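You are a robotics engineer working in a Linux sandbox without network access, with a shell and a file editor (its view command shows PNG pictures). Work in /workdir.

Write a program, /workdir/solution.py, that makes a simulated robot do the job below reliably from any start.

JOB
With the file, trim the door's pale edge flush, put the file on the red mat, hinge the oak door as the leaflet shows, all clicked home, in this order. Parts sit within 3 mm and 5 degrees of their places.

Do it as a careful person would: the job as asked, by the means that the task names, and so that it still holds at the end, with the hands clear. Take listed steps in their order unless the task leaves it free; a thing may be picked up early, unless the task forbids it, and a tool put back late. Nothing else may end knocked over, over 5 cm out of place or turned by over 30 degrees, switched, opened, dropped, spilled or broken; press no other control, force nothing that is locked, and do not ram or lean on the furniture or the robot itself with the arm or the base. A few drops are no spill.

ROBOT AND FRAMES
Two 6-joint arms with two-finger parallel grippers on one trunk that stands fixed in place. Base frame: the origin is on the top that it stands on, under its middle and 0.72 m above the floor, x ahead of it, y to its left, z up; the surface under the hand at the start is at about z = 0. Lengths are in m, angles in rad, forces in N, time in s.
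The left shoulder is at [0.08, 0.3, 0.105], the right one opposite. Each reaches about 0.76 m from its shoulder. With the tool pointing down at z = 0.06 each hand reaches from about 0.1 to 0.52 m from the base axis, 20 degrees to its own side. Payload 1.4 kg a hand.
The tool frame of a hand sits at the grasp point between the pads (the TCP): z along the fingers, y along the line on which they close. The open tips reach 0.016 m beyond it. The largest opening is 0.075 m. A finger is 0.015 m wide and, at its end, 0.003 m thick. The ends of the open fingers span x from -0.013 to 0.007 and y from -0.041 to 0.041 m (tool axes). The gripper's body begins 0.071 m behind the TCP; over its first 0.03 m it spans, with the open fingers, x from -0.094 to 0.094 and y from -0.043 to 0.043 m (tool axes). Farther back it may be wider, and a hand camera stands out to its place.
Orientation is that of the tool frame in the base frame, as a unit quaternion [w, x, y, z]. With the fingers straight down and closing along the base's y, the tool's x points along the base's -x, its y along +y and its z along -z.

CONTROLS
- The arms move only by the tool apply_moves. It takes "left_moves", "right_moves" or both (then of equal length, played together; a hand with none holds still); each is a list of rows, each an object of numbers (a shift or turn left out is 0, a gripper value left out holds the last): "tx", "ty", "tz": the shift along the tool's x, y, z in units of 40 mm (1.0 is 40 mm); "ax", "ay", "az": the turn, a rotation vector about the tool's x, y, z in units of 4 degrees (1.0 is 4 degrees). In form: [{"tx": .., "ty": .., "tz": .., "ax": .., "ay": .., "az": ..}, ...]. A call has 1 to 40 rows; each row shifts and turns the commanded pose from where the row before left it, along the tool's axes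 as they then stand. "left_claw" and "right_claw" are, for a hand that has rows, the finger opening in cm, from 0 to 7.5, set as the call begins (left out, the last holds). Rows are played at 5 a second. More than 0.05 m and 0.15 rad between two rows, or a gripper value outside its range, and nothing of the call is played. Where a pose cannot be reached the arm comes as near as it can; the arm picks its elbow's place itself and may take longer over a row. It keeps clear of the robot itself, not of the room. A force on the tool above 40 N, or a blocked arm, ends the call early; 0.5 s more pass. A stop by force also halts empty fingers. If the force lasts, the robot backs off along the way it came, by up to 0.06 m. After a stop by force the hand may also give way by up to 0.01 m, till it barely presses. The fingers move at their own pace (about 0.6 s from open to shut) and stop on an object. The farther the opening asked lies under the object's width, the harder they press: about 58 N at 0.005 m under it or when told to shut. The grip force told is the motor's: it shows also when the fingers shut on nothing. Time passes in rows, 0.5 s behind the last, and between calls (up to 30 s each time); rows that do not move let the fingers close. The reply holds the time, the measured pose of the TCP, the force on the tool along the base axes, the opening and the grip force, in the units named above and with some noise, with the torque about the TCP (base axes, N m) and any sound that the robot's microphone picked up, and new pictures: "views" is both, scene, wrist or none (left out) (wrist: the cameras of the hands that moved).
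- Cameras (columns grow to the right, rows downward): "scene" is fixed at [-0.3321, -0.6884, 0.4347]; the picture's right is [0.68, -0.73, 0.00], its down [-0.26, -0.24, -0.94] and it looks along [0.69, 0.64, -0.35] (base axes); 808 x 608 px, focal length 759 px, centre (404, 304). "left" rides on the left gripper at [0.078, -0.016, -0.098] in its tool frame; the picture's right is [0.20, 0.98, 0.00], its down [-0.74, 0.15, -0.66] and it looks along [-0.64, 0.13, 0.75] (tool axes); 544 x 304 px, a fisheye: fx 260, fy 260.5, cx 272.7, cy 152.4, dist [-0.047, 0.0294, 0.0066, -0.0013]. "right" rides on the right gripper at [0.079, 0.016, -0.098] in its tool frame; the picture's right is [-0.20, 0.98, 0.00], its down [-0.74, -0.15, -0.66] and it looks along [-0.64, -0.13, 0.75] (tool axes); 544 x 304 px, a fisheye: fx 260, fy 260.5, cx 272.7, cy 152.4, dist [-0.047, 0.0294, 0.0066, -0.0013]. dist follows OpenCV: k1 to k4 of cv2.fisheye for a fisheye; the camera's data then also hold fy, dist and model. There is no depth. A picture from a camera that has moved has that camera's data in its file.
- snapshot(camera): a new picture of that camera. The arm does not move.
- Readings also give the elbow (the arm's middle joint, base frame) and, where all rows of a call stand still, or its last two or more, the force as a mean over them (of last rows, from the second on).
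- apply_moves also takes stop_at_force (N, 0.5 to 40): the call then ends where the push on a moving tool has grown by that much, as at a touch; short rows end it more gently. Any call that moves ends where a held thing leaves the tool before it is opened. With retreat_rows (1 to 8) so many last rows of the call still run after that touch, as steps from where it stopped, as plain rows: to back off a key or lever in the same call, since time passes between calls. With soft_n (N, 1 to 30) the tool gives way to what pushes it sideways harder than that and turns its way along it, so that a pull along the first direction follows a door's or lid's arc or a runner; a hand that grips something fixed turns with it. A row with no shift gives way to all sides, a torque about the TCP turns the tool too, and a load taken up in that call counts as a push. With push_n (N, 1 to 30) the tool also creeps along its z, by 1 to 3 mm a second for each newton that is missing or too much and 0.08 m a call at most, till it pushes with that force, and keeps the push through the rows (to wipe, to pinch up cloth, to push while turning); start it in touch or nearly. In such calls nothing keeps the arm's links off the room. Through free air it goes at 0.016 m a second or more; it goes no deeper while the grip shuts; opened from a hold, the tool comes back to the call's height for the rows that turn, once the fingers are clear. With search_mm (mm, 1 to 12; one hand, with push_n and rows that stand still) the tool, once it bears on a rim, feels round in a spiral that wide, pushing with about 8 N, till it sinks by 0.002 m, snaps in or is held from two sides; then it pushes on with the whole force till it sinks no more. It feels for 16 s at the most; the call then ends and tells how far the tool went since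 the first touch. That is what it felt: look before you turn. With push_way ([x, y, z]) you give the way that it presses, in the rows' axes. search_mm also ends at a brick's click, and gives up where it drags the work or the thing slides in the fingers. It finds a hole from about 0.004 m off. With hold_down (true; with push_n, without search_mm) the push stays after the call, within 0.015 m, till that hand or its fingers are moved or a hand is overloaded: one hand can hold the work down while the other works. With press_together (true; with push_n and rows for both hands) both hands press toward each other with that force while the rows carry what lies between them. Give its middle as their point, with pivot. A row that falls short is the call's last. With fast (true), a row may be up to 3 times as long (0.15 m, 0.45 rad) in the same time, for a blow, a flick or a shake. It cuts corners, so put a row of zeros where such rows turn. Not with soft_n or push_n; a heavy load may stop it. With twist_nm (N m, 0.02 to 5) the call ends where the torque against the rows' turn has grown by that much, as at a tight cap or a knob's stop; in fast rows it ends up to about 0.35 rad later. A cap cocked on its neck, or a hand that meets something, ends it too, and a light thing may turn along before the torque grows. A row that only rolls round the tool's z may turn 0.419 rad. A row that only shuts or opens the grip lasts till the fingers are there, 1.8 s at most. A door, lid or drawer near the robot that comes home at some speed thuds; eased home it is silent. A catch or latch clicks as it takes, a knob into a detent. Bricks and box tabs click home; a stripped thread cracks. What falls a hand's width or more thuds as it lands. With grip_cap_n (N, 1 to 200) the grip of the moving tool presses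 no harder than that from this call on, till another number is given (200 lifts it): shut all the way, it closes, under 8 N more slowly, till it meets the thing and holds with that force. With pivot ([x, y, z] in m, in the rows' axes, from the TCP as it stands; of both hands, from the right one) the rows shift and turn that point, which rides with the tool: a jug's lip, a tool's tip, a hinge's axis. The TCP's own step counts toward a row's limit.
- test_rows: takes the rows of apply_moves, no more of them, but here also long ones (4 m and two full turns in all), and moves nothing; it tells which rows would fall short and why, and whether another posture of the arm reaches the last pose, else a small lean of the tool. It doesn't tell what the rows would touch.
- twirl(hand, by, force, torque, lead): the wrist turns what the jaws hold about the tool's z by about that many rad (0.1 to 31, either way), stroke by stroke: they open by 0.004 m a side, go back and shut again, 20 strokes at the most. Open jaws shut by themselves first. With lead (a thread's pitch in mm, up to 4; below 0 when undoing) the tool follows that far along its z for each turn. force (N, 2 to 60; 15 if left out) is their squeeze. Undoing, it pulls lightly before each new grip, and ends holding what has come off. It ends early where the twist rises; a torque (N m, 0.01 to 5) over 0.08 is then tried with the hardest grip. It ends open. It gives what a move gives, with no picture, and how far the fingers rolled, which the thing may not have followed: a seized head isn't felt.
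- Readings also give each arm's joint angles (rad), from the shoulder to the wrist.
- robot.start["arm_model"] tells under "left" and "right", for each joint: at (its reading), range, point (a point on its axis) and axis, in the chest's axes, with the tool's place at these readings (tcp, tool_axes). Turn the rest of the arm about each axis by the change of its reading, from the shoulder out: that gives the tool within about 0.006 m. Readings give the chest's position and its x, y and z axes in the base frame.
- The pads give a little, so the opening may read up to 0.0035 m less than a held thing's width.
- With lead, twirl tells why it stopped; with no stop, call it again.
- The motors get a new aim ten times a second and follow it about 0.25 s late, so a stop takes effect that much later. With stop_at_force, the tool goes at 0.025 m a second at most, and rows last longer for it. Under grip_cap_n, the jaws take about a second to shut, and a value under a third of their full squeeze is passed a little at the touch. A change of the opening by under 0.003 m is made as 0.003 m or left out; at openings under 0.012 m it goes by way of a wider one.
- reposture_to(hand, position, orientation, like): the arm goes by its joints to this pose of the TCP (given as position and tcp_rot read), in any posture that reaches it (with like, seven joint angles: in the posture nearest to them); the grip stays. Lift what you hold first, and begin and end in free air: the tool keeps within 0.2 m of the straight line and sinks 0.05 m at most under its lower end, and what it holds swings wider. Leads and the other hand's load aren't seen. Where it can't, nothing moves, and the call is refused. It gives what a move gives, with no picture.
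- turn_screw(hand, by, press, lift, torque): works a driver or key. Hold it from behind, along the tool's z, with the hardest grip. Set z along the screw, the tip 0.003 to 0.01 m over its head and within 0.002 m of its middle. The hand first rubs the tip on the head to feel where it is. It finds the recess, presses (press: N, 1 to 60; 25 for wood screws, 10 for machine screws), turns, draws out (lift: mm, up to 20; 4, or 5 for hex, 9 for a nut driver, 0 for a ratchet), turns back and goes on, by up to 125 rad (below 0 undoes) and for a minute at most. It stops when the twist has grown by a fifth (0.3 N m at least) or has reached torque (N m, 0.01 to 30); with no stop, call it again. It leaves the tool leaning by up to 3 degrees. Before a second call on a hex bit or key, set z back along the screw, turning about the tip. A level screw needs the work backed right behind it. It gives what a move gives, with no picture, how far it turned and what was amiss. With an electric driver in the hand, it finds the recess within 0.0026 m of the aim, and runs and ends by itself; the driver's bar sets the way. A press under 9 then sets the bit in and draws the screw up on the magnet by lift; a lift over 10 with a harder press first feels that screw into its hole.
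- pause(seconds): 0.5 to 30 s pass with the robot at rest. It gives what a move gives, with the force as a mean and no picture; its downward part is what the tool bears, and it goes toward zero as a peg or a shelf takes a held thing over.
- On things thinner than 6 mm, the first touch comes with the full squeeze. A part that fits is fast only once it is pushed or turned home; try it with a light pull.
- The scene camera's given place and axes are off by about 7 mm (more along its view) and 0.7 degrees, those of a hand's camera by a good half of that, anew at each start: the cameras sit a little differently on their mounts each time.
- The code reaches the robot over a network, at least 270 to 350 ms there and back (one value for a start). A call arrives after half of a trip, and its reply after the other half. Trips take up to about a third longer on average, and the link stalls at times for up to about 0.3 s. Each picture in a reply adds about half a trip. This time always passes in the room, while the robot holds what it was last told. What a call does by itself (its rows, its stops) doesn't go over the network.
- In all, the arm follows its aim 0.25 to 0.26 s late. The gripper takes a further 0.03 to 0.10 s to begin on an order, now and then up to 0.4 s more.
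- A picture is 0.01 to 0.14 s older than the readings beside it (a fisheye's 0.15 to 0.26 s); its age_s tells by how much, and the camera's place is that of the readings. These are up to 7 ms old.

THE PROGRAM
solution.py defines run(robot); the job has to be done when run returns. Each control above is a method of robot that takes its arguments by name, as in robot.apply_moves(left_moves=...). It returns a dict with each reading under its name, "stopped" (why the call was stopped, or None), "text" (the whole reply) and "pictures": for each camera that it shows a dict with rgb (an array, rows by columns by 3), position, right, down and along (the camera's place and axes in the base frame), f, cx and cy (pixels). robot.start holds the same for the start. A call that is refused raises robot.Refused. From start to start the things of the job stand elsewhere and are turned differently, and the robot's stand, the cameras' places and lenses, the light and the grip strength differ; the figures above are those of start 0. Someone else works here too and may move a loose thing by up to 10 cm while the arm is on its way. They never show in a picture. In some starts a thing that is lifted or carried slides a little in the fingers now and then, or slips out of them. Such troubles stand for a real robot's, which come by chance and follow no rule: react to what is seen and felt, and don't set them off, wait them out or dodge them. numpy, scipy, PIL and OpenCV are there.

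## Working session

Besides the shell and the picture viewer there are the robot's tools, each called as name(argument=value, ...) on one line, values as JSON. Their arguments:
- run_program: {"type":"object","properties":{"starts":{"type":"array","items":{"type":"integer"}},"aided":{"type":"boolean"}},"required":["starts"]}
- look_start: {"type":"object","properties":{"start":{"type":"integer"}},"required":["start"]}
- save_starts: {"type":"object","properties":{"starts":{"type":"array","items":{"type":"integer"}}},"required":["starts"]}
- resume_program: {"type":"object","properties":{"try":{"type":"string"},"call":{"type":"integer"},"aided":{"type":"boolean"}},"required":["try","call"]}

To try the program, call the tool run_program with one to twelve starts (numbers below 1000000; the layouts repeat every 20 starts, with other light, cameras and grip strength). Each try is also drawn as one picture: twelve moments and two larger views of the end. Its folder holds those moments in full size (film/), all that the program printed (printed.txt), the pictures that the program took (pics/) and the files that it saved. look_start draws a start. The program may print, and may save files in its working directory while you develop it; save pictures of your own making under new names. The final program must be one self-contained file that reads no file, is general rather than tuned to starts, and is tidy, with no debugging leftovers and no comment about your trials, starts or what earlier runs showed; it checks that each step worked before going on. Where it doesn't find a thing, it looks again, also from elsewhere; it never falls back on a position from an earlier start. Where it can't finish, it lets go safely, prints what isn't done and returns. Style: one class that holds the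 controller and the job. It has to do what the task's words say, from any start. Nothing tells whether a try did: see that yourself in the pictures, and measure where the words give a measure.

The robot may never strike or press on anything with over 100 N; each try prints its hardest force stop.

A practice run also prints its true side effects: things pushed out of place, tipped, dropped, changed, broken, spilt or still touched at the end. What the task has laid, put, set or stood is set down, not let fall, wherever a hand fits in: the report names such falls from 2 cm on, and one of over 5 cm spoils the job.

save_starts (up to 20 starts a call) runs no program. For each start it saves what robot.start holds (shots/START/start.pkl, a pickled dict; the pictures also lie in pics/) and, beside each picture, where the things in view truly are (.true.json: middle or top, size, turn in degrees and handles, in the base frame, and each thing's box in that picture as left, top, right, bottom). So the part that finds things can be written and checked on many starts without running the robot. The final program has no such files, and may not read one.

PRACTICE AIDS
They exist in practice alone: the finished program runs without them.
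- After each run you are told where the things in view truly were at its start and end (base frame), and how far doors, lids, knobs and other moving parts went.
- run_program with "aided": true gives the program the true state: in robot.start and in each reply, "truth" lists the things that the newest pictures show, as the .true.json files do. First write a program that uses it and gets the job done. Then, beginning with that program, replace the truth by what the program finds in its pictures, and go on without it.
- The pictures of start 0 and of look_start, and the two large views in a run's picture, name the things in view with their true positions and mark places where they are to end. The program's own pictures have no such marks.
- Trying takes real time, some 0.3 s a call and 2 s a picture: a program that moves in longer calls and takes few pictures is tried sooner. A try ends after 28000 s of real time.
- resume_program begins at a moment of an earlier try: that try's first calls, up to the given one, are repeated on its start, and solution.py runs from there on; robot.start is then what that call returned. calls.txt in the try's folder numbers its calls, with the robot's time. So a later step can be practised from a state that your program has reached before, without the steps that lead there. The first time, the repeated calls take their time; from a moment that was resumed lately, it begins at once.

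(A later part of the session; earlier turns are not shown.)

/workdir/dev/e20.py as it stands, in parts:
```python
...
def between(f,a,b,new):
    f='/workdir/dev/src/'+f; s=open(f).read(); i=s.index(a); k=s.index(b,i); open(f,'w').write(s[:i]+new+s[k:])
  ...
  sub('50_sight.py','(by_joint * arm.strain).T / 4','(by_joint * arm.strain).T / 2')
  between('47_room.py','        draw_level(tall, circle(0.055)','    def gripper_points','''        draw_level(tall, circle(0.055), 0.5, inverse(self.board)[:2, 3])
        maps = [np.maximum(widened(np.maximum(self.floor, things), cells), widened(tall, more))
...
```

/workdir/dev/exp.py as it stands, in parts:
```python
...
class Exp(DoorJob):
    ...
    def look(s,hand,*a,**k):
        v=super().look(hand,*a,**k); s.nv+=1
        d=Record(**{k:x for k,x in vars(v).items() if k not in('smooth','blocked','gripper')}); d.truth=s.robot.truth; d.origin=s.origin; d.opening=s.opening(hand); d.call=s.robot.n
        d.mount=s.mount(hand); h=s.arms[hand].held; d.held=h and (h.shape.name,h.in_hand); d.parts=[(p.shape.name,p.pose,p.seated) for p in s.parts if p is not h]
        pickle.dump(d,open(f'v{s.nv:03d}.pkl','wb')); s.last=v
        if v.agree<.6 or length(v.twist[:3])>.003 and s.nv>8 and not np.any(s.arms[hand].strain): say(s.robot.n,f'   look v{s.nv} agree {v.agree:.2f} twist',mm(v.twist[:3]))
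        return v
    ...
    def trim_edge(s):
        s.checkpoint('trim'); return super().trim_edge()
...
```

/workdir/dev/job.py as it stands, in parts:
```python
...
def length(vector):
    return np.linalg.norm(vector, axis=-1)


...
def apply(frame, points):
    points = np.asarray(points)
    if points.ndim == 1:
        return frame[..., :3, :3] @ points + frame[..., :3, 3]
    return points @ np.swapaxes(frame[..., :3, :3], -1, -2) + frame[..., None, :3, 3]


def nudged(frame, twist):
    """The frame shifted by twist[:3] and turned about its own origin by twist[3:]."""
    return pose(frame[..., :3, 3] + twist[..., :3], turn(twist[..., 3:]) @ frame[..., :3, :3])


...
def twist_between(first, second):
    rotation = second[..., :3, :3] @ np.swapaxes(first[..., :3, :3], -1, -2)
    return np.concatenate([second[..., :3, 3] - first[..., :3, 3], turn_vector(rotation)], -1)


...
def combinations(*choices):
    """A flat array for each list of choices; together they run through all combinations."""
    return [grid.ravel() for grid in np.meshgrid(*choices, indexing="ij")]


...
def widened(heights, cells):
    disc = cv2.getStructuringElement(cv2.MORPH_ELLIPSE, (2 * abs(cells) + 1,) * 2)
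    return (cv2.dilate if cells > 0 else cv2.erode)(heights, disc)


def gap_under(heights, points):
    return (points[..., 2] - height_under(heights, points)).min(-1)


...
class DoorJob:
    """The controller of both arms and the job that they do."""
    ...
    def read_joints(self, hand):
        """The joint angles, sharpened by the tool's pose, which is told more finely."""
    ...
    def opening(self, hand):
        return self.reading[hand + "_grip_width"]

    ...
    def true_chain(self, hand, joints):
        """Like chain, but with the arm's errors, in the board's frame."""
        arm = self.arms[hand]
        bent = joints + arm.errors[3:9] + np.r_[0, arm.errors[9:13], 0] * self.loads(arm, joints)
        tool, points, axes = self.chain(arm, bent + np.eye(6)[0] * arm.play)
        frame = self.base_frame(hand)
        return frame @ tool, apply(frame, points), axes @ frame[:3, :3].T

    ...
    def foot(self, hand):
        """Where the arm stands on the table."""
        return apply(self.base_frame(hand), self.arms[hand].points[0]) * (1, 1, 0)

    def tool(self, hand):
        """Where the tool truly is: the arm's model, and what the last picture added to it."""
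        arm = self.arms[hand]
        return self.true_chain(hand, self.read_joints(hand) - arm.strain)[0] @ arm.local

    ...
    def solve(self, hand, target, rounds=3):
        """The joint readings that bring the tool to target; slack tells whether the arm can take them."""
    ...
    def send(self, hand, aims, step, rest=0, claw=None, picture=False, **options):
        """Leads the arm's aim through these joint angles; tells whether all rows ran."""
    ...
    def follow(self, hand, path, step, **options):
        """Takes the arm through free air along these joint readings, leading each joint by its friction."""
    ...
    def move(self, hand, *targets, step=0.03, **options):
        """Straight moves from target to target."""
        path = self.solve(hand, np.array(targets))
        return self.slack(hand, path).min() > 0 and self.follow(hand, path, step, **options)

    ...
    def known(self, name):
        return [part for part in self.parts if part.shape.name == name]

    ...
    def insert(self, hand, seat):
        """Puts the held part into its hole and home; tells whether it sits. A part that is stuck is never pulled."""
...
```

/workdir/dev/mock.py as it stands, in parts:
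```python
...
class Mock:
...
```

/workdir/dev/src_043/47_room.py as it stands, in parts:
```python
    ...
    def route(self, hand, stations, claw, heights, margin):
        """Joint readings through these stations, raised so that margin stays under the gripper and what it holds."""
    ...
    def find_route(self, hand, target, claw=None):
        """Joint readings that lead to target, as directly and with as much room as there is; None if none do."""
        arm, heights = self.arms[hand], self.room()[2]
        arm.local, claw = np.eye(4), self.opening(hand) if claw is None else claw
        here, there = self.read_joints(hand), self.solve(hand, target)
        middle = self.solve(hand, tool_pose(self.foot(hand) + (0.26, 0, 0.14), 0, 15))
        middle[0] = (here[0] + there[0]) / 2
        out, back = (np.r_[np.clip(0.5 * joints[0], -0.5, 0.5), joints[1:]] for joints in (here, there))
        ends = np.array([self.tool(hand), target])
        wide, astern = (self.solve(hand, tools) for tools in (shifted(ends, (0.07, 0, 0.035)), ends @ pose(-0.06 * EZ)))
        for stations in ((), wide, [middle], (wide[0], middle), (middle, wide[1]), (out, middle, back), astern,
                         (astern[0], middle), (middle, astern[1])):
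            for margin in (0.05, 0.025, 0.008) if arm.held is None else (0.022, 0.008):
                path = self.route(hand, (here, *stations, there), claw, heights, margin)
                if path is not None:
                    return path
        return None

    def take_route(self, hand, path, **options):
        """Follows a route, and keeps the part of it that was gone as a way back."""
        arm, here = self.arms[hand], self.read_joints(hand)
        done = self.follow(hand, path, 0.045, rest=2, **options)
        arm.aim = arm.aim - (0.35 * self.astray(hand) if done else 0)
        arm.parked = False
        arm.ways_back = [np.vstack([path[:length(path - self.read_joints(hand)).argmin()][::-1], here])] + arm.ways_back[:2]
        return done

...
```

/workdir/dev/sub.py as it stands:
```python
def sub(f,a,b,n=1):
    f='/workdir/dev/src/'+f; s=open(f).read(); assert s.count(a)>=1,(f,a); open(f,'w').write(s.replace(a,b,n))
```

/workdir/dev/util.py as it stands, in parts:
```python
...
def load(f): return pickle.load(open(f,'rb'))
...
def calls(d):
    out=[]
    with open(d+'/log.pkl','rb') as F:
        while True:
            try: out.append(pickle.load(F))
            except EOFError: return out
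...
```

```bash
cd /workdir/dev; cat mock.py; sed -n 1,40p exp.py; sed -n 118,126p ../runs/044_start320/trace.txt | cut -c1-160; sed -n 139,146p ../runs/043_start300/trace.txt | cut -c1-160; grep -n "def nudged" -A8 src/10_geometry.py;  grep -n "def twist_between" -A8 src/10_geometry.py
```

```text
"""ideal-arm mock for smoke tests: python mock.py run ck"""
import sys,os; sys.path.insert(0,'/workdir/dev')
from exp import *
class Mock:
    Refused=KeyboardInterrupt
    def __init__(s,st): s.start=st; s.r=dict(st); s.j=None; s.n=0; s.click=0.15; s.rnd=np.random.default_rng(int(os.environ.get('SEED',0)))
    def reply(s,hand,pic):
        r=dict(s.r,stopped=None,text='ok'+(' heard: snap' if s.rnd.random()<s.click*(s.j.arms[hand].strain is not 0.0 and np.any(s.j.arms[hand].strain)) else ''),pictures={hand:s.j.robot.start['pictures'][hand]} if pic else {}); return r
    def apply_moves(s,views='none',**k):
        for hand in HANDS:
            if hand+'_moves' not in k: continue
            rows=np.array([[r[c] for c in('tx','ty','tz','ax','ay','az')] for r in k[hand+'_moves']])*ROW_UNITS
            assert 1<=len(rows)<=40 and np.isfinite(rows).all() and length(rows[:,:3]).max()<.05 and length(rows[:,3:]).max()<.15
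            arm=s.j.arms[hand]; q=arm.aim; T=s.j.chain(arm,q)[0]; w=Rotation.from_matrix(T[:3,:3]).as_quat()
            J=np.array(s.r[hand+'_joint angles'],float); J[arm.used]=q
            s.r=dict(s.r); s.r.update({hand+'_position':T[:3,3],hand+'_tcp_rot':np.roll(w,1),hand+'_joint angles':J})
            if hand+'_claw' in k: s.r[hand+'_grip_width']=k[hand+'_claw']/100 or s.w
            return s.reply(hand,views=='wrist')
    def snapshot(s,camera): return s.reply(camera,True)
class Smoke(Exp):
    def look(s,hand):
        s.picture(hand); tool=s.tool(hand); v=make_view(s.robot.start['pictures'][hand],tool@s.mount(hand)); v.hand=hand; v.agree=1; v.tool=tool
        v.smooth=v.rgb.astype(np.float32); v.gripper=v.blocked=s.gripper_mask(v,tool,s.opening(hand)); s.last=v; return v
    def pick(s,hand,part,grip): s.robot.r.w=part.shape.grips.widths[grip]-.002; part.trusted=True; return super().pick(hand,part,grip)
    def examine(s,part): part.sharp=True; return True
    def hinge_yaw(s,v,y): super().hinge_yaw(v,y); [setattr(h,'seated',True) or setattr(h,'pose',pose((CUP_X,yy,DOOR_TOP))) for h,yy in zip(s.known('hinge'),(-CUP_Y,CUP_Y))]; return 0.
    def checkpoint(s,n): pass
if __name__=='__main__':
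    d='/workdir/runs/'+sys.argv[1]; ck=d+'/ck_'+sys.argv[2]+'.pkl'; n=load(ck)['robot'][0]
    os.makedirs('/tmp/mock',exist_ok=True); os.chdir('/tmp/mock'); open('trace.txt','w').close(); open('log.pkl','w').close()
    m=Mock({c[0]:c for c in calls(d)}[n][3]); j=Smoke(m,resume=ck); m.j=j
    if len(sys.argv)>3:
        for h,yy in zip(j.known('hinge'),(-CUP_Y,CUP_Y)): h.seated=True; h.pose=pose((CUP_X,yy,DOOR_TOP))
    j.go(j.hinge_door,int(os.environ.get('N',120)),300)
import os, time, glob
from util import *
class Cap(Exception): pass
class Spy:
    """counts calls, keeps replies"""
    def __init__(s,robot,n=0): s.n0=n; s.cap=10**9; s.t0=time.time(); s.wait=0; s.tcap=10**9; s.r=robot; s.start=robot.start; s.Refused=robot.Refused; s.n=n; s.job=None; s.last=robot.start; s.truth=robot.start.get('truth') or []
    def __getattr__(s,name):
        f=getattr(s.r,name)
        def g(**k):
            if s.n-s.n0>=s.cap or time.time()-s.t0>s.tcap: raise Cap()
            t=time.time(); o=f(**k); s.wait+=time.time()-t; s.n+=1; s.last=o
            with open('log.pkl','ab') as F: pickle.dump((s.n,name,k,{a:b for a,b in o.items() if a!='pictures'}),F)
            if 'truth' in o and o.get('pictures'): s.truth=o['truth']
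            odd=[l[:170] for l in o['text'].split('\n') if 'heard' in l or 'out of reach' in l]
            if o.get('stopped') or odd: say(s.n,'!!',(o.get('stopped') or '')[:170],*odd)
            return o
        return g
def say(*a):
    with open('trace.txt','a') as F: print(*a,file=F)
def mm(v,k=1): return np.round(np.asarray(v)*1e3,k).tolist() if k else np.round(np.asarray(v)*1e3).astype(int).tolist()
def tw(a,b): return np.round(twist_between(a,b)*[1e3,1e3,1e3,57.3,57.3,57.3],1).tolist()
def tilt(F): return np.degrees(np.arccos(np.clip(F[2,2],-1,1)))
def tp(T): return 'y%.0f p%.0f s%.0f'%(np.degrees(np.arctan2(-T[0,1],T[1,1])),np.degrees(np.arcsin(-T[2,0])),np.degrees(np.arcsin(T[2,1])))
def ps(F): return '%s t%.0f h%.0f'%(mm(F[:3,3],0),tilt(F),heading(F))
class Exp(DoorJob):
    def __init__(s,robot,resume=None):
        if resume:
            s.__dict__.update(load(resume)); n=s.robot; s.robot=Spy(robot,n[0]); s.robot.start=n[1]; s.nv=1000; s.reading=robot.start
            s.shapes,s.floor,s.gripper=make_shapes(),make_floor(),make_gripper()
            for p in s.parts: p.shape=s.shapes[p.shape.name]; p.misses=getattr(p,"misses",0); p.pushes=getattr(p,"pushes",0)
            s.clicked=False; s.file_place=laid_file(np.array([(0,MAT_Y,0)]),np.array([30.]),s.floor)[0]
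            for a in s.arms.values(): a.side=getattr(a,"side",None); a.ways_back=getattr(a,"ways_back",[])
        else:
            super().__init__(Spy(robot)); s.nv=0
            s.num=int(os.getcwd().split('start')[1].split('_')[0]); s.origin=true_board(s.num)
    def checkpoint(s,name):
        d=dict(s.__dict__); d['robot']=(s.robot.n,s.robot.start)
        for k in ('shapes','floor','gripper'): d.pop(k)
        pickle.dump(d,open(f'ck_{name}.pkl','wb')); (name[0]!='p') and say('checkpoint',name,'call',s.robot.n,s.clock())
    def look(s,hand,*a,**k):
202    rub goal [2.0, 0.6] at [-1.9, 0.3, -0.3] true [-3, -1, 0] slack 0.0 lead [0.0, 0.0]
203    rub goal [-3.0, 1.8] at [1.0, 0.7, -4.1] true [1, -1, -4] slack 1.5 lead [1.4, 0.2]
204    back [ 0.48 -0.09 -0.1 ]
205 v76   shake drift [-0.2, -0.4, -1.4] seen [0.5, -0.3, -1.3, -0.1, -0.1, -0.3] agree 0.95 err [-0.5, -1.3, 0.1] t0 y-127.0
206    push 18 [0.2, 0.1, -3.2] F [0.0, -0.4, 16.0]
207 !! stopped in row 4 (left hand): the force on the tool passed its limit at 40 N (the readings are from after the stop); the commanded pose is now the measur
211 PLAN pin [-85, 495, 7] t90 h-93 c 5.3 left g13/0.0 y87 p6 s0 -> [-90, 0, 57] t90 h-90 y-45 p6 s0 stage
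212 v77 hover pin [-86, 495, 7] t90 h-93 share 0.37 err [-0.0, -1.4, 0.8] t91 y176.0 moved [-0.8, -0.6, 0.0, 0.0, 0.0, 0.0]
215  shut miss [0.6, 0.2, 0.1, -0.3, -0.1, -0.2] w 0.0115
241 v85 hover pin [19, 61, 58] t0 h-60 share 0.23 err [0.6, -0.0, -1.4] t1 y0.0 moved [0.6, -0.0, 0.0, 0.0, 0.0, 0.0]
245  shut miss [0.1, -0.1, 0.2, 0.0, -0.0, -0.2] w 0.0114
246 v86   shake drift [0.5, 0.1, 0.0] seen [0.2, 0.0, 0.5, -0.2, -0.2, -0.3] agree 0.89 err [0.2, -1.0, -0.8] t1 y-1.0
247    push 18 [-0.1, 0.0, -1.9] F [-0.3, -0.6, 14.6]
248 !! stopped in row 5 (left hand): the force on the tool passed its limit at 40 N (the readings are from after the stop); the commanded pose is now the measur
252 PLAN pin [-25, 463, 9] t180 h-155 c 11.5 left g13/0.4 y25 p4 s0 -> [-90, 90, 60] t180 h120 y-60 p4 s-0 stage
253 v87 hover pin [-25, 463, 9] t180 h-155 share 0.20 err [1.4, -0.3, -0.9] t180 y-4.0 moved [0.7, -0.4, 0.0, 0.0, 0.0, 0.0]
256  shut miss [0.0, 0.9, 0.2, -0.2, -0.2, 0.1] w 0.0114
46:def nudged(frame, twist):
47-    """The frame shifted by twist[:3] and turned about its own origin by twist[3:]."""
48-    return pose(frame[..., :3, 3] + twist[..., :3], turn(twist[..., 3:]) @ frame[..., :3, :3])
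49-
50-
51-def shifted(frame, shift):
52-    return pose(frame[..., :3, 3] + shift, frame[..., :3, :3])
53-
54-
55:def twist_between(first, second):
56-    rotation = second[..., :3, :3] @ np.swapaxes(first[..., :3, :3], -1, -2)
57-    return np.concatenate([second[..., :3, 3] - first[..., :3, 3], turn_vector(rotation)], -1)
58-
59-
60-def squared_up(axes):
61-    left, _, right = np.linalg.svd(np.asarray(axes, float))
62-    return left @ right
63-
```

```bash
cd /workdir/dev; python - <<'E'
from e20 import *
sub('47_room.py','''        here, there = self.read_joints(hand), self.solve(hand, target)
        middle =''','''        here, there = self.read_joints(hand), self.solve(hand, target)
        path = self.low_route(hand, target, heights) if arm.held is not None and arm.held.shape.name == "file" else None
        if path is not None:
            return path
        middle =''')
sub('47_room.py','''    def take_route(self''','''    def low_route(self, hand, target, heights):
        """Of many bows to target, the one on which the long file has to be raised least; None if none leads there."""
        start, here, shares = self.tool(hand), self.read_joints(hand), np.linspace(0, 1, 7)[1:, None]
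        x, y, yaws = combinations((0, -0.03, 0.03, 0.06), (0, 0.05, 0.1, 0.15), (0, -0.3, 0.25, 0.5))
        bows, best = np.c_[x, y, 0 * x, 0 * x, 0 * x, yaws], (np.inf, None)
        for size, bow in sorted(zip(length(bows * (1, 1, 0, 0, 0, 0.2)), bows), key=lambda pair: pair[0]):
            if 0.05 * size > best[0]:
                break
            stations = self.solve(hand, nudged(start, shares * twist_between(start, target) + np.sin(np.pi * shares) * bow))
            path = self.route(hand, (here, *stations), self.opening(hand), heights, 0.016)
            if path is not None:
                rise = self.true_chain(hand, path)[0][:, 2, 3] - max(start[2, 3], target[2, 3]) - 0.008
                best = min(best, (max(rise.max(), 0) + 0.05 * size, path), key=lambda pair: pair[0])
        return best[1]

    def take_route(self''')
E
sh build.sh; cat > t123.py <<'E'
import sys,os,time; sys.path.insert(0,'/workdir/dev')
from mock import *
import exp; exp.say=lambda *a:None
class S(Smoke):
    def check_grip(s,hand): s.arms[hand].held.creep=0; return s.look(hand)
    def proud_places(s): return np.array([])
    def press(s,hand,spot,targets,forces,**o): return s.move(hand,np.reshape(targets,(-1,4,4))[-1])
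    def low_route(s,*a):
        if OLD: return None
        t=time.time(); p=super().low_route(*a); s.info=(p is not None,round(time.time()-t,2)); return p
    def take_route(s,hand,path,**o):
        h=s.arms[hand].held
        if h is not None:
            F=s.true_chain(hand,path)[0]@h.in_hand; c=F[:,:3,3]; on=(abs(c[:,0])<.17)&(c[:,1]<-.187)
            s.rec.append('%d/%d n%d %s'%(1e3*c[:,2].max(),1e3*c[on,2].max() if on.any() else 0,len(path),'' if OLD else '%s%.1f'%('' if s.info[0] else 'NONE',s.info[1])))
        return super().take_route(hand,path,**o)
os.makedirs('/tmp/mock',exist_ok=True); os.chdir('/tmp/mock'); open('trace.txt','w').close()
for r in sys.argv[1:]:
  for OLD in (1,0):
    open('log.pkl','w').close()
    d='/workdir/runs/'+r; ck=d+'/ck_trim.pkl'; n=load(ck)['robot'][0]
    m=Mock({c[0]:c for c in calls(d)}[n][3]); m.click=0; j=S(m,resume=ck); m.j=j; j.rec=[]
    f=j.known('file')[0]; f.pose=j.file_place.copy()
    res=DoorJob.trim_edge(j); print(r,'old' if OLD else 'new',res,' | '.join(j.rec))
E
OMP_NUM_THREADS=1 python -W ignore t123.py 044_start320 044_start323 044_start329 043_start301 044_start328 044_start334 044_start330 044_start327 044_start322 043_start304 043_start312 043_start313 043_start311
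```

```text
044_start320 old the edge is not flush all along 
044_start320 new the edge is not flush all along 
044_start323 old the edge is not flush all along 
044_start323 new the edge is not flush all along 
044_start329 old the edge is not flush all along 95/95 n22  | 95/95 n22  | 82/82 n20 
044_start329 new the edge is not flush all along 73/73 n29 0.2 | 79/79 n22 0.3
043_start301 old the edge is not flush all along 
043_start301 new the edge is not flush all along 
044_start328 old the edge is not flush all along 
044_start328 new the edge is not flush all along 
044_start334 old the edge is not flush all along 
044_start334 new the edge is not flush all along 
044_start330 old the edge is not flush all along 
044_start330 new the edge is not flush all along 
044_start327 old the edge is not flush all along 
044_start327 new the edge is not flush all along 
044_start322 old the edge is not flush all along 
044_start322 new the edge is not flush all along 
043_start304 old the edge is not flush all along 
043_start304 new the edge is not flush all along 
043_start312 old the edge is not flush all along 
043_start312 new the edge is not flush all along 
043_start313 old the edge is not flush all along 
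043_start313 new the edge is not flush all along 
043_start311 old the edge is not flush all along 
043_start311 new the edge is not flush all along 
```

```bash
cd /workdir/dev; python - <<'E'
s=open('t123.py').read()
s=s.replace("    def low_route","""    def follow(s,hand,path,step,**o):
        s.arms[hand].aim=np.array(path[-1]); s.arms[hand].side=None; return s.send(hand,[],1,rest=1,claw=o.get('claw'))
    def astray(s,hand): return 0
    def fit_again(s,shape,view,frame,*a): return frame,.3
    def low_route""")
open('t123.py','w').write(s)
E
OMP_NUM_THREADS=1 python -W ignore t123.py 044_start320 044_start323 044_start329 043_start301 044_start328 044_start334 044_start330 044_start327 044_start322 043_start304 043_start312 043_start313 043_start311
```

```text
044_start320 old None 209/209 n34  | 81/0 n5  | 82/0 n8  | 83/0 n5  | 83/0 n5  | 82/0 n6  | 85/76 n26 
044_start320 new None 81/61 n37 0.3 | 74/0 n13 0.0 | 76/0 n13 0.0 | 76/0 n13 0.0 | 76/0 n13 0.0 | 75/0 n13 0.0 | 80/71 n35 0.3
044_start323 old None 111/93 n27  | 81/0 n5  | 83/0 n8  | 84/0 n5  | 83/0 n5  | 83/0 n5  | 85/76 n25 
044_start323 new None 80/69 n36 0.3 | 74/0 n13 0.0 | 76/0 n13 0.0 | 76/0 n13 0.0 | 76/0 n13 0.0 | 76/0 n13 0.0 | 81/71 n34 0.3
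044_start329 old None 209/209 n34  | 81/0 n6  | 82/0 n7  | 83/0 n6  | 83/0 n5  | 82/0 n6  | 85/75 n25 
044_start329 new None 81/61 n37 0.3 | 74/0 n13 0.0 | 76/0 n13 0.0 | 76/0 n13 0.0 | 76/0 n13 0.0 | 75/0 n13 0.0 | 80/71 n35 0.3
043_start301 old None 208/208 n36  | 81/0 n5  | 83/0 n8  | 84/0 n5  | 83/0 n5  | 83/0 n5  | 85/77 n26 
043_start301 new None 81/73 n37 0.3 | 74/0 n13 0.0 | 76/0 n13 0.0 | 76/0 n13 0.0 | 76/0 n13 0.0 | 75/0 n13 0.0 | 80/71 n35 0.3
044_start328 old None 107/85 n30  | 81/0 n7  | 82/0 n4  | 83/0 n5  | 83/0 n5  | 83/0 n5  | 113/108 n26 
044_start328 new None 80/77 n38 0.2 | 74/0 n13 0.0 | 74/0 n13 0.0 | 74/0 n13 0.0 | 74/0 n13 0.0 | 74/0 n13 0.0 | 80/70 n34 0.3
044_start334 old None 110/90 n30  | 81/0 n7  | 81/0 n5  | 82/0 n5  | 82/0 n5  | 82/0 n5  | 110/108 n25 
044_start334 new None 81/77 n38 0.3 | 74/0 n13 0.0 | 74/0 n13 0.0 | 74/0 n13 0.0 | 74/0 n13 0.0 | 74/0 n13 0.0 | 80/70 n34 0.3
044_start330 old None 79/77 n14  | 83/0 n5  | 84/0 n5  | 84/0 n6  | 84/0 n6  | 83/0 n8  | 88/76 n20 
044_start330 new None 71/69 n21 0.0 | 77/0 n13 0.0 | 77/0 n13 0.0 | 77/0 n13 0.0 | 77/0 n13 0.0 | 77/0 n14 0.0 | 78/71 n35 0.2
044_start327 old None 114/104 n18  | 82/0 n6  | 83/0 n5  | 83/0 n5  | 105/0 n25  | 83/0 n9  | 100/94 n20 
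044_start327 new None 77/70 n26 0.0 | 76/0 n13 0.0 | 76/0 n13 0.0 | 75/0 n13 0.0 | 77/0 n22 0.0 | 76/0 n19 0.0 | 80/70 n36 0.2
044_start322 old None 79/77 n15  | 80/0 n12  | 83/0 n6  | 83/0 n6  | 83/0 n7  | 83/0 n10  | 87/76 n19 
044_start322 new None 71/69 n23 0.0 | 76/0 n19 0.0 | 74/0 n13 0.0 | 74/0 n13 0.0 | 74/0 n13 0.0 | 76/0 n19 0.0 | 78/71 n36 0.2
043_start304 old None 110/84 n20  | 83/0 n8  | 84/0 n5  | 84/0 n5  | 83/0 n11  | 83/0 n7  | 136/133 n24 
043_start304 new None 77/69 n27 0.0 | 76/0 n13 0.0 | 76/0 n13 0.0 | 76/0 n13 0.0 | 76/0 n19 0.0 | 74/0 n13 0.0 | 77/71 n39 0.2
043_start312 old None 112/84 n23  | 81/0 n6  | 83/0 n5  | 83/0 n5  | 83/0 n6  | 83/0 n6  | 109/107 n24 
043_start312 new None 77/63 n32 0.1 | 74/0 n13 0.0 | 74/0 n13 0.0 | 74/0 n13 0.0 | 74/0 n13 0.0 | 74/0 n13 0.0 | 78/71 n36 0.2
043_start313 old None 113/82 n23  | 81/0 n6  | 82/0 n5  | 82/0 n5  | 82/0 n6  | 82/0 n6  | 107/105 n23 
043_start313 new None 77/63 n32 0.1 | 74/0 n13 0.0 | 74/0 n13 0.0 | 74/0 n13 0.0 | 74/0 n13 0.0 | 74/0 n13 0.0 | 78/71 n34 0.2
043_start311 old None 111/83 n28  | 81/0 n6  | 82/0 n6  | 83/0 n5  | 83/0 n5  | 83/0 n5  | 106/104 n26 
043_start311 new None 80/76 n36 0.2 | 74/0 n13 0.0 | 74/0 n13 0.0 | 74/0 n13 0.0 | 74/0 n13 0.0 | 74/0 n13 0.0 | 77/71 n34 0.3
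```

```bash
cd /workdir/dev; python - <<'E'
from e20 import *
between('47_room.py','    def low_route','    def take_route','''    def low_route(self, hand, target, heights):
        """Of many bows to target, the one on which the long file stays lowest and clearest; None if none leads there."""
        file, start, here = self.arms[hand].held, self.tool(hand), self.read_joints(hand)
        x, y, yaws = combinations((0, -0.03, 0.03, 0.06), (0, 0.05, 0.1, 0.15), (0, -0.3, 0.25, 0.5))
        bows, sizes = np.c_[x, y, 0 * x, 0 * x, 0 * x, yaws], 0.05 * length(np.c_[x, y, 0.2 * yaws])
        shares, wide, least, best = np.linspace(0, 1, 7)[1:, None], widened(heights, 15), np.inf, None
        for size, bow in zip(np.sort(sizes), bows[np.argsort(sizes)]):
            if size > least:
                break
            stations = self.solve(hand, nudged(start, shares * twist_between(start, target) + np.sin(np.pi * shares) * bow))
            path = self.route(hand, (here, *stations), self.opening(hand), heights, 0.016)
            if path is not None:
                tools = self.true_chain(hand, path)[0]
                near = gap_under(wide, apply(tools @ file.in_hand, file.shape.outline)) < -0.004
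                cost = max(tools[:, 2, 3].max() - max(start[2, 3], target[2, 3]) - 0.008, 0) + 0.04 * near.mean() + size
                least, best = (cost, path) if cost < least else (least, best)
        return best

''')
E
sh build.sh; python - <<'E'
s=open('/workdir/dev/t123.py').read()
s=s.replace("            s.rec.append(","""            P=apply(F,h.shape.outline); foot=s.foot(hand); d=length((P-foot)[...,:2]).min(); tip=P[...,0].max(); pole=length(apply(s.board,P)[...,:2]).min()
            if len(path)>16: s.rec.append('[base %d tip %d pole %d]'%(d*1e3,tip*1e3,pole*1e3))
            s.rec.append(""").replace("for OLD in (1,0)","for OLD in (0,)")
open('/workdir/dev/t123.py','w').write(s)
E
OMP_NUM_THREADS=1 python -W ignore t123.py 044_start320 044_start323 044_start329 043_start301 044_start328 044_start334 044_start330 044_start327 044_start322 043_start304 043_start312 043_start313 043_start311
```

```text
044_start320 new None [base 78 tip 174 pole 137] | 81/69 n38 0.4 | [base 117 tip 98 pole 78] | 77/0 n21 0.3 | [base 116 tip 61 pole 107] | 76/0 n18 0.3 | 76/0 n15 0.2 | 76/0 n13 0.1 | 75/0 n13 0.1 | [base 86 tip 169 pole 92] | 81/71 n34 0.5
044_start323 new None [base 84 tip 172 pole 104] | 79/70 n42 0.4 | 74/0 n16 0.2 | [base 120 tip 61 pole 114] | 76/0 n18 0.3 | 77/0 n15 0.2 | 76/0 n13 0.1 | 76/0 n13 0.1 | [base 81 tip 169 pole 92] | 81/71 n34 0.4
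044_start329 new None [base 81 tip 174 pole 132] | 81/69 n37 0.4 | [base 124 tip 69 pole 108] | 74/0 n17 0.3 | [base 123 tip 54 pole 92] | 76/0 n19 0.3 | [base 123 tip 35 pole 114] | 76/0 n20 0.2 | 76/0 n13 0.1 | 75/0 n13 0.1 | [base 88 tip 169 pole 91] | 81/70 n34 0.4
043_start301 new None [base 82 tip 174 pole 137] | 81/69 n38 0.4 | [base 118 tip 98 pole 80] | 77/0 n21 0.4 | [base 118 tip 61 pole 108] | 76/0 n18 0.3 | 77/0 n15 0.2 | 76/0 n13 0.1 | 75/0 n13 0.1 | [base 89 tip 169 pole 96] | 81/71 n34 0.4
044_start328 new None [base 96 tip 173 pole 160] | 80/61 n39 0.4 | [base 116 tip 72 pole 86] | 76/0 n24 0.3 | [base 116 tip 100 pole 117] | 78/0 n21 0.3 | 74/0 n13 0.1 | 74/0 n13 0.1 | 74/0 n13 0.1 | [base 93 tip 169 pole 71] | 80/70 n34 0.3
044_start334 new None [base 93 tip 170 pole 145] | 79/70 n39 0.4 | [base 115 tip 72 pole 77] | 76/0 n24 0.4 | [base 115 tip 100 pole 108] | 78/0 n21 0.4 | 74/0 n13 0.1 | 74/0 n13 0.1 | 74/0 n13 0.2 | [base 108 tip 169 pole 67] | 81/70 n34 0.4
044_start330 new None [base 142 tip 169 pole 159] | 71/69 n21 0.1 | 77/0 n13 0.1 | 77/0 n13 0.1 | 77/0 n13 0.1 | 77/0 n13 0.1 | 77/0 n14 0.1 | [base 155 tip 169 pole 113] | 78/71 n35 0.3
044_start327 new None [base 91 tip 173 pole 144] | 77/68 n27 0.3 | [base 122 tip 33 pole 115] | 76/0 n20 0.1 | 76/0 n13 0.1 | 75/0 n13 0.1 | [base 238 tip 66 pole 76] | 77/0 n25 0.1 | [base 372 tip 61 pole 82] | 76/0 n19 0.1 | [base 93 tip 169 pole 72] | 80/71 n35 0.3
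044_start322 new None [base 127 tip 169 pole 198] | 77/70 n23 0.2 | [base 127 tip 71 pole 95] | 77/0 n20 0.1 | 74/0 n13 0.1 | 74/0 n13 0.1 | 74/0 n13 0.1 | [base 367 tip 61 pole 123] | 76/0 n19 0.1 | [base 130 tip 169 pole 117] | 78/71 n36 0.2
043_start304 new None [base 107 tip 169 pole 152] | 80/70 n29 0.3 | [base 123 tip 64 pole 82] | 76/0 n23 0.3 | 77/0 n15 0.2 | 76/0 n13 0.1 | [base 213 tip 72 pole 63] | 77/0 n21 0.2 | 78/0 n13 0.1 | [base 106 tip 169 pole 75] | 80/71 n37 0.3
043_start312 new None [base 114 tip 171 pole 157] | 79/68 n34 0.3 | [base 121 tip 69 pole 98] | 74/0 n22 0.3 | 76/0 n15 0.2 | 74/0 n13 0.1 | 74/0 n13 0.1 | 74/0 n13 0.1 | [base 112 tip 169 pole 83] | 80/70 n35 0.3
043_start313 new None [base 106 tip 171 pole 146] | 79/68 n34 0.4 | [base 122 tip 69 pole 70] | 74/0 n26 0.3 | [base 122 tip 67 pole 112] | 74/0 n19 0.1 | 74/0 n13 0.1 | [base 205 tip 46 pole 63] | 76/0 n17 0.2 | 78/0 n13 0.3 | [base 104 tip 169 pole 64] | 80/70 n34 0.4
043_start311 new None [base 95 tip 169 pole 133] | 77/70 n42 0.4 | [base 119 tip 72 pole 131] | 74/0 n17 0.4 | [base 119 tip 72 pole 78] | 75/0 n27 0.4 | 76/0 n15 0.2 | 74/0 n13 0.1 | 74/0 n13 0.1 | [base 102 tip 169 pole 80] | 80/70 n34 0.3
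```

```bash
cd /workdir/dev; python - <<'E'
from e20 import *
sub('47_room.py','0.04 * near.mean() + size','0.0015 * near.sum() + size')
sub('47_room.py','''        path = self.low_route(hand, target, heights) if arm.held is not None and arm.held.shape.name == "file" else None
        if path is not None:
            return path
''','''        ends = np.array([self.tool(hand), target])
        if arm.held is not None and arm.held.shape.name == "file" and length(ends[1, :3, 3] - ends[0, :3, 3]) > 0.09:
            path = self.low_route(hand, target, heights)
            if path is not None:
                return path
''')
sub('47_room.py','''        ends = np.array([self.tool(hand), target])
        wide, astern''','''        wide, astern''')
E
sh build.sh; sed -i "s/    def take_route(s,hand,path,\*\*o):/    info=(1,0)\n&/" t123.py; OMP_NUM_THREADS=1 python -W ignore t123.py 044_start320 044_start323 044_start329  044_start328 044_start334 044_start330 044_start327 044_start322 043_start304 043_start312 043_start313 043_start311
```

```text
044_start320 new None [base 78 tip 174 pole 137] | 81/69 n38 0.4 | 81/0 n5 0.4 | 82/0 n8 0.4 | 83/0 n5 0.4 | 83/0 n5 0.4 | 82/0 n6 0.4 | [base 86 tip 169 pole 92] | 81/71 n34 0.4
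044_start323 new None [base 102 tip 174 pole 141] | 81/69 n36 0.4 | 81/0 n5 0.4 | 83/0 n8 0.4 | 84/0 n5 0.4 | 83/0 n5 0.4 | 83/0 n5 0.4 | [base 81 tip 169 pole 92] | 81/71 n34 0.4
044_start329 new None [base 81 tip 174 pole 132] | 81/69 n37 0.3 | 81/0 n6 0.3 | 82/0 n7 0.3 | 83/0 n6 0.3 | 83/0 n5 0.3 | 82/0 n6 0.3 | [base 88 tip 169 pole 91] | 81/70 n34 0.3
044_start328 new None [base 96 tip 173 pole 160] | 80/61 n39 0.4 | 81/0 n7 0.4 | 82/0 n4 0.4 | 83/0 n5 0.4 | 83/0 n5 0.4 | 83/0 n5 0.4 | [base 93 tip 169 pole 71] | 80/70 n34 0.3
044_start334 new None [base 93 tip 170 pole 145] | 79/70 n39 0.4 | 81/0 n7 0.4 | 81/0 n5 0.4 | 82/0 n5 0.4 | 82/0 n5 0.4 | 82/0 n5 0.4 | [base 108 tip 169 pole 67] | 81/70 n34 0.4
044_start330 new None [base 142 tip 169 pole 159] | 71/69 n21 0.1 | 83/0 n5 0.1 | 84/0 n5 0.1 | 84/0 n6 0.1 | 84/0 n6 0.1 | 83/0 n8 0.1 | [base 155 tip 169 pole 113] | 78/71 n35 0.4
044_start327 new None [base 91 tip 173 pole 144] | 77/68 n27 0.4 | 82/0 n6 0.4 | 83/0 n5 0.4 | 83/0 n5 0.4 | [base 238 tip 131 pole 84] | 105/0 n25 0.4 | 83/0 n9 0.4 | [base 93 tip 169 pole 72] | 80/71 n35 0.5
044_start322 new None [base 127 tip 169 pole 198] | 77/70 n23 0.2 | 80/0 n12 0.2 | 83/0 n6 0.2 | 83/0 n6 0.2 | 83/0 n7 0.2 | 83/0 n10 0.2 | [base 130 tip 169 pole 117] | 78/71 n36 0.4
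043_start304 new None [base 107 tip 169 pole 152] | 80/70 n29 0.5 | 83/0 n8 0.5 | 84/0 n5 0.5 | 84/0 n5 0.5 | 83/0 n11 0.5 | 83/0 n7 0.5 | [base 106 tip 169 pole 75] | 80/71 n37 0.4
043_start312 new None [base 114 tip 171 pole 157] | 79/68 n34 0.5 | 81/0 n6 0.5 | 83/0 n5 0.5 | 83/0 n5 0.5 | 83/0 n6 0.5 | 83/0 n6 0.5 | [base 112 tip 169 pole 83] | 80/70 n35 0.4
043_start313 new None [base 106 tip 171 pole 146] | 79/68 n34 0.5 | 81/0 n6 0.5 | 82/0 n5 0.5 | 82/0 n5 0.5 | 82/0 n6 0.5 | 82/0 n6 0.5 | [base 104 tip 169 pole 64] | 80/70 n34 0.5
043_start311 new None [base 95 tip 169 pole 133] | 77/70 n42 0.5 | 81/0 n6 0.5 | 82/0 n6 0.5 | 83/0 n5 0.5 | 83/0 n5 0.5 | 83/0 n5 0.5 | [base 102 tip 169 pole 80] | 80/70 n34 0.3
```

```bash
cd /workdir; cp -r dev/src dev/src_045
```

```text
(no output)
```

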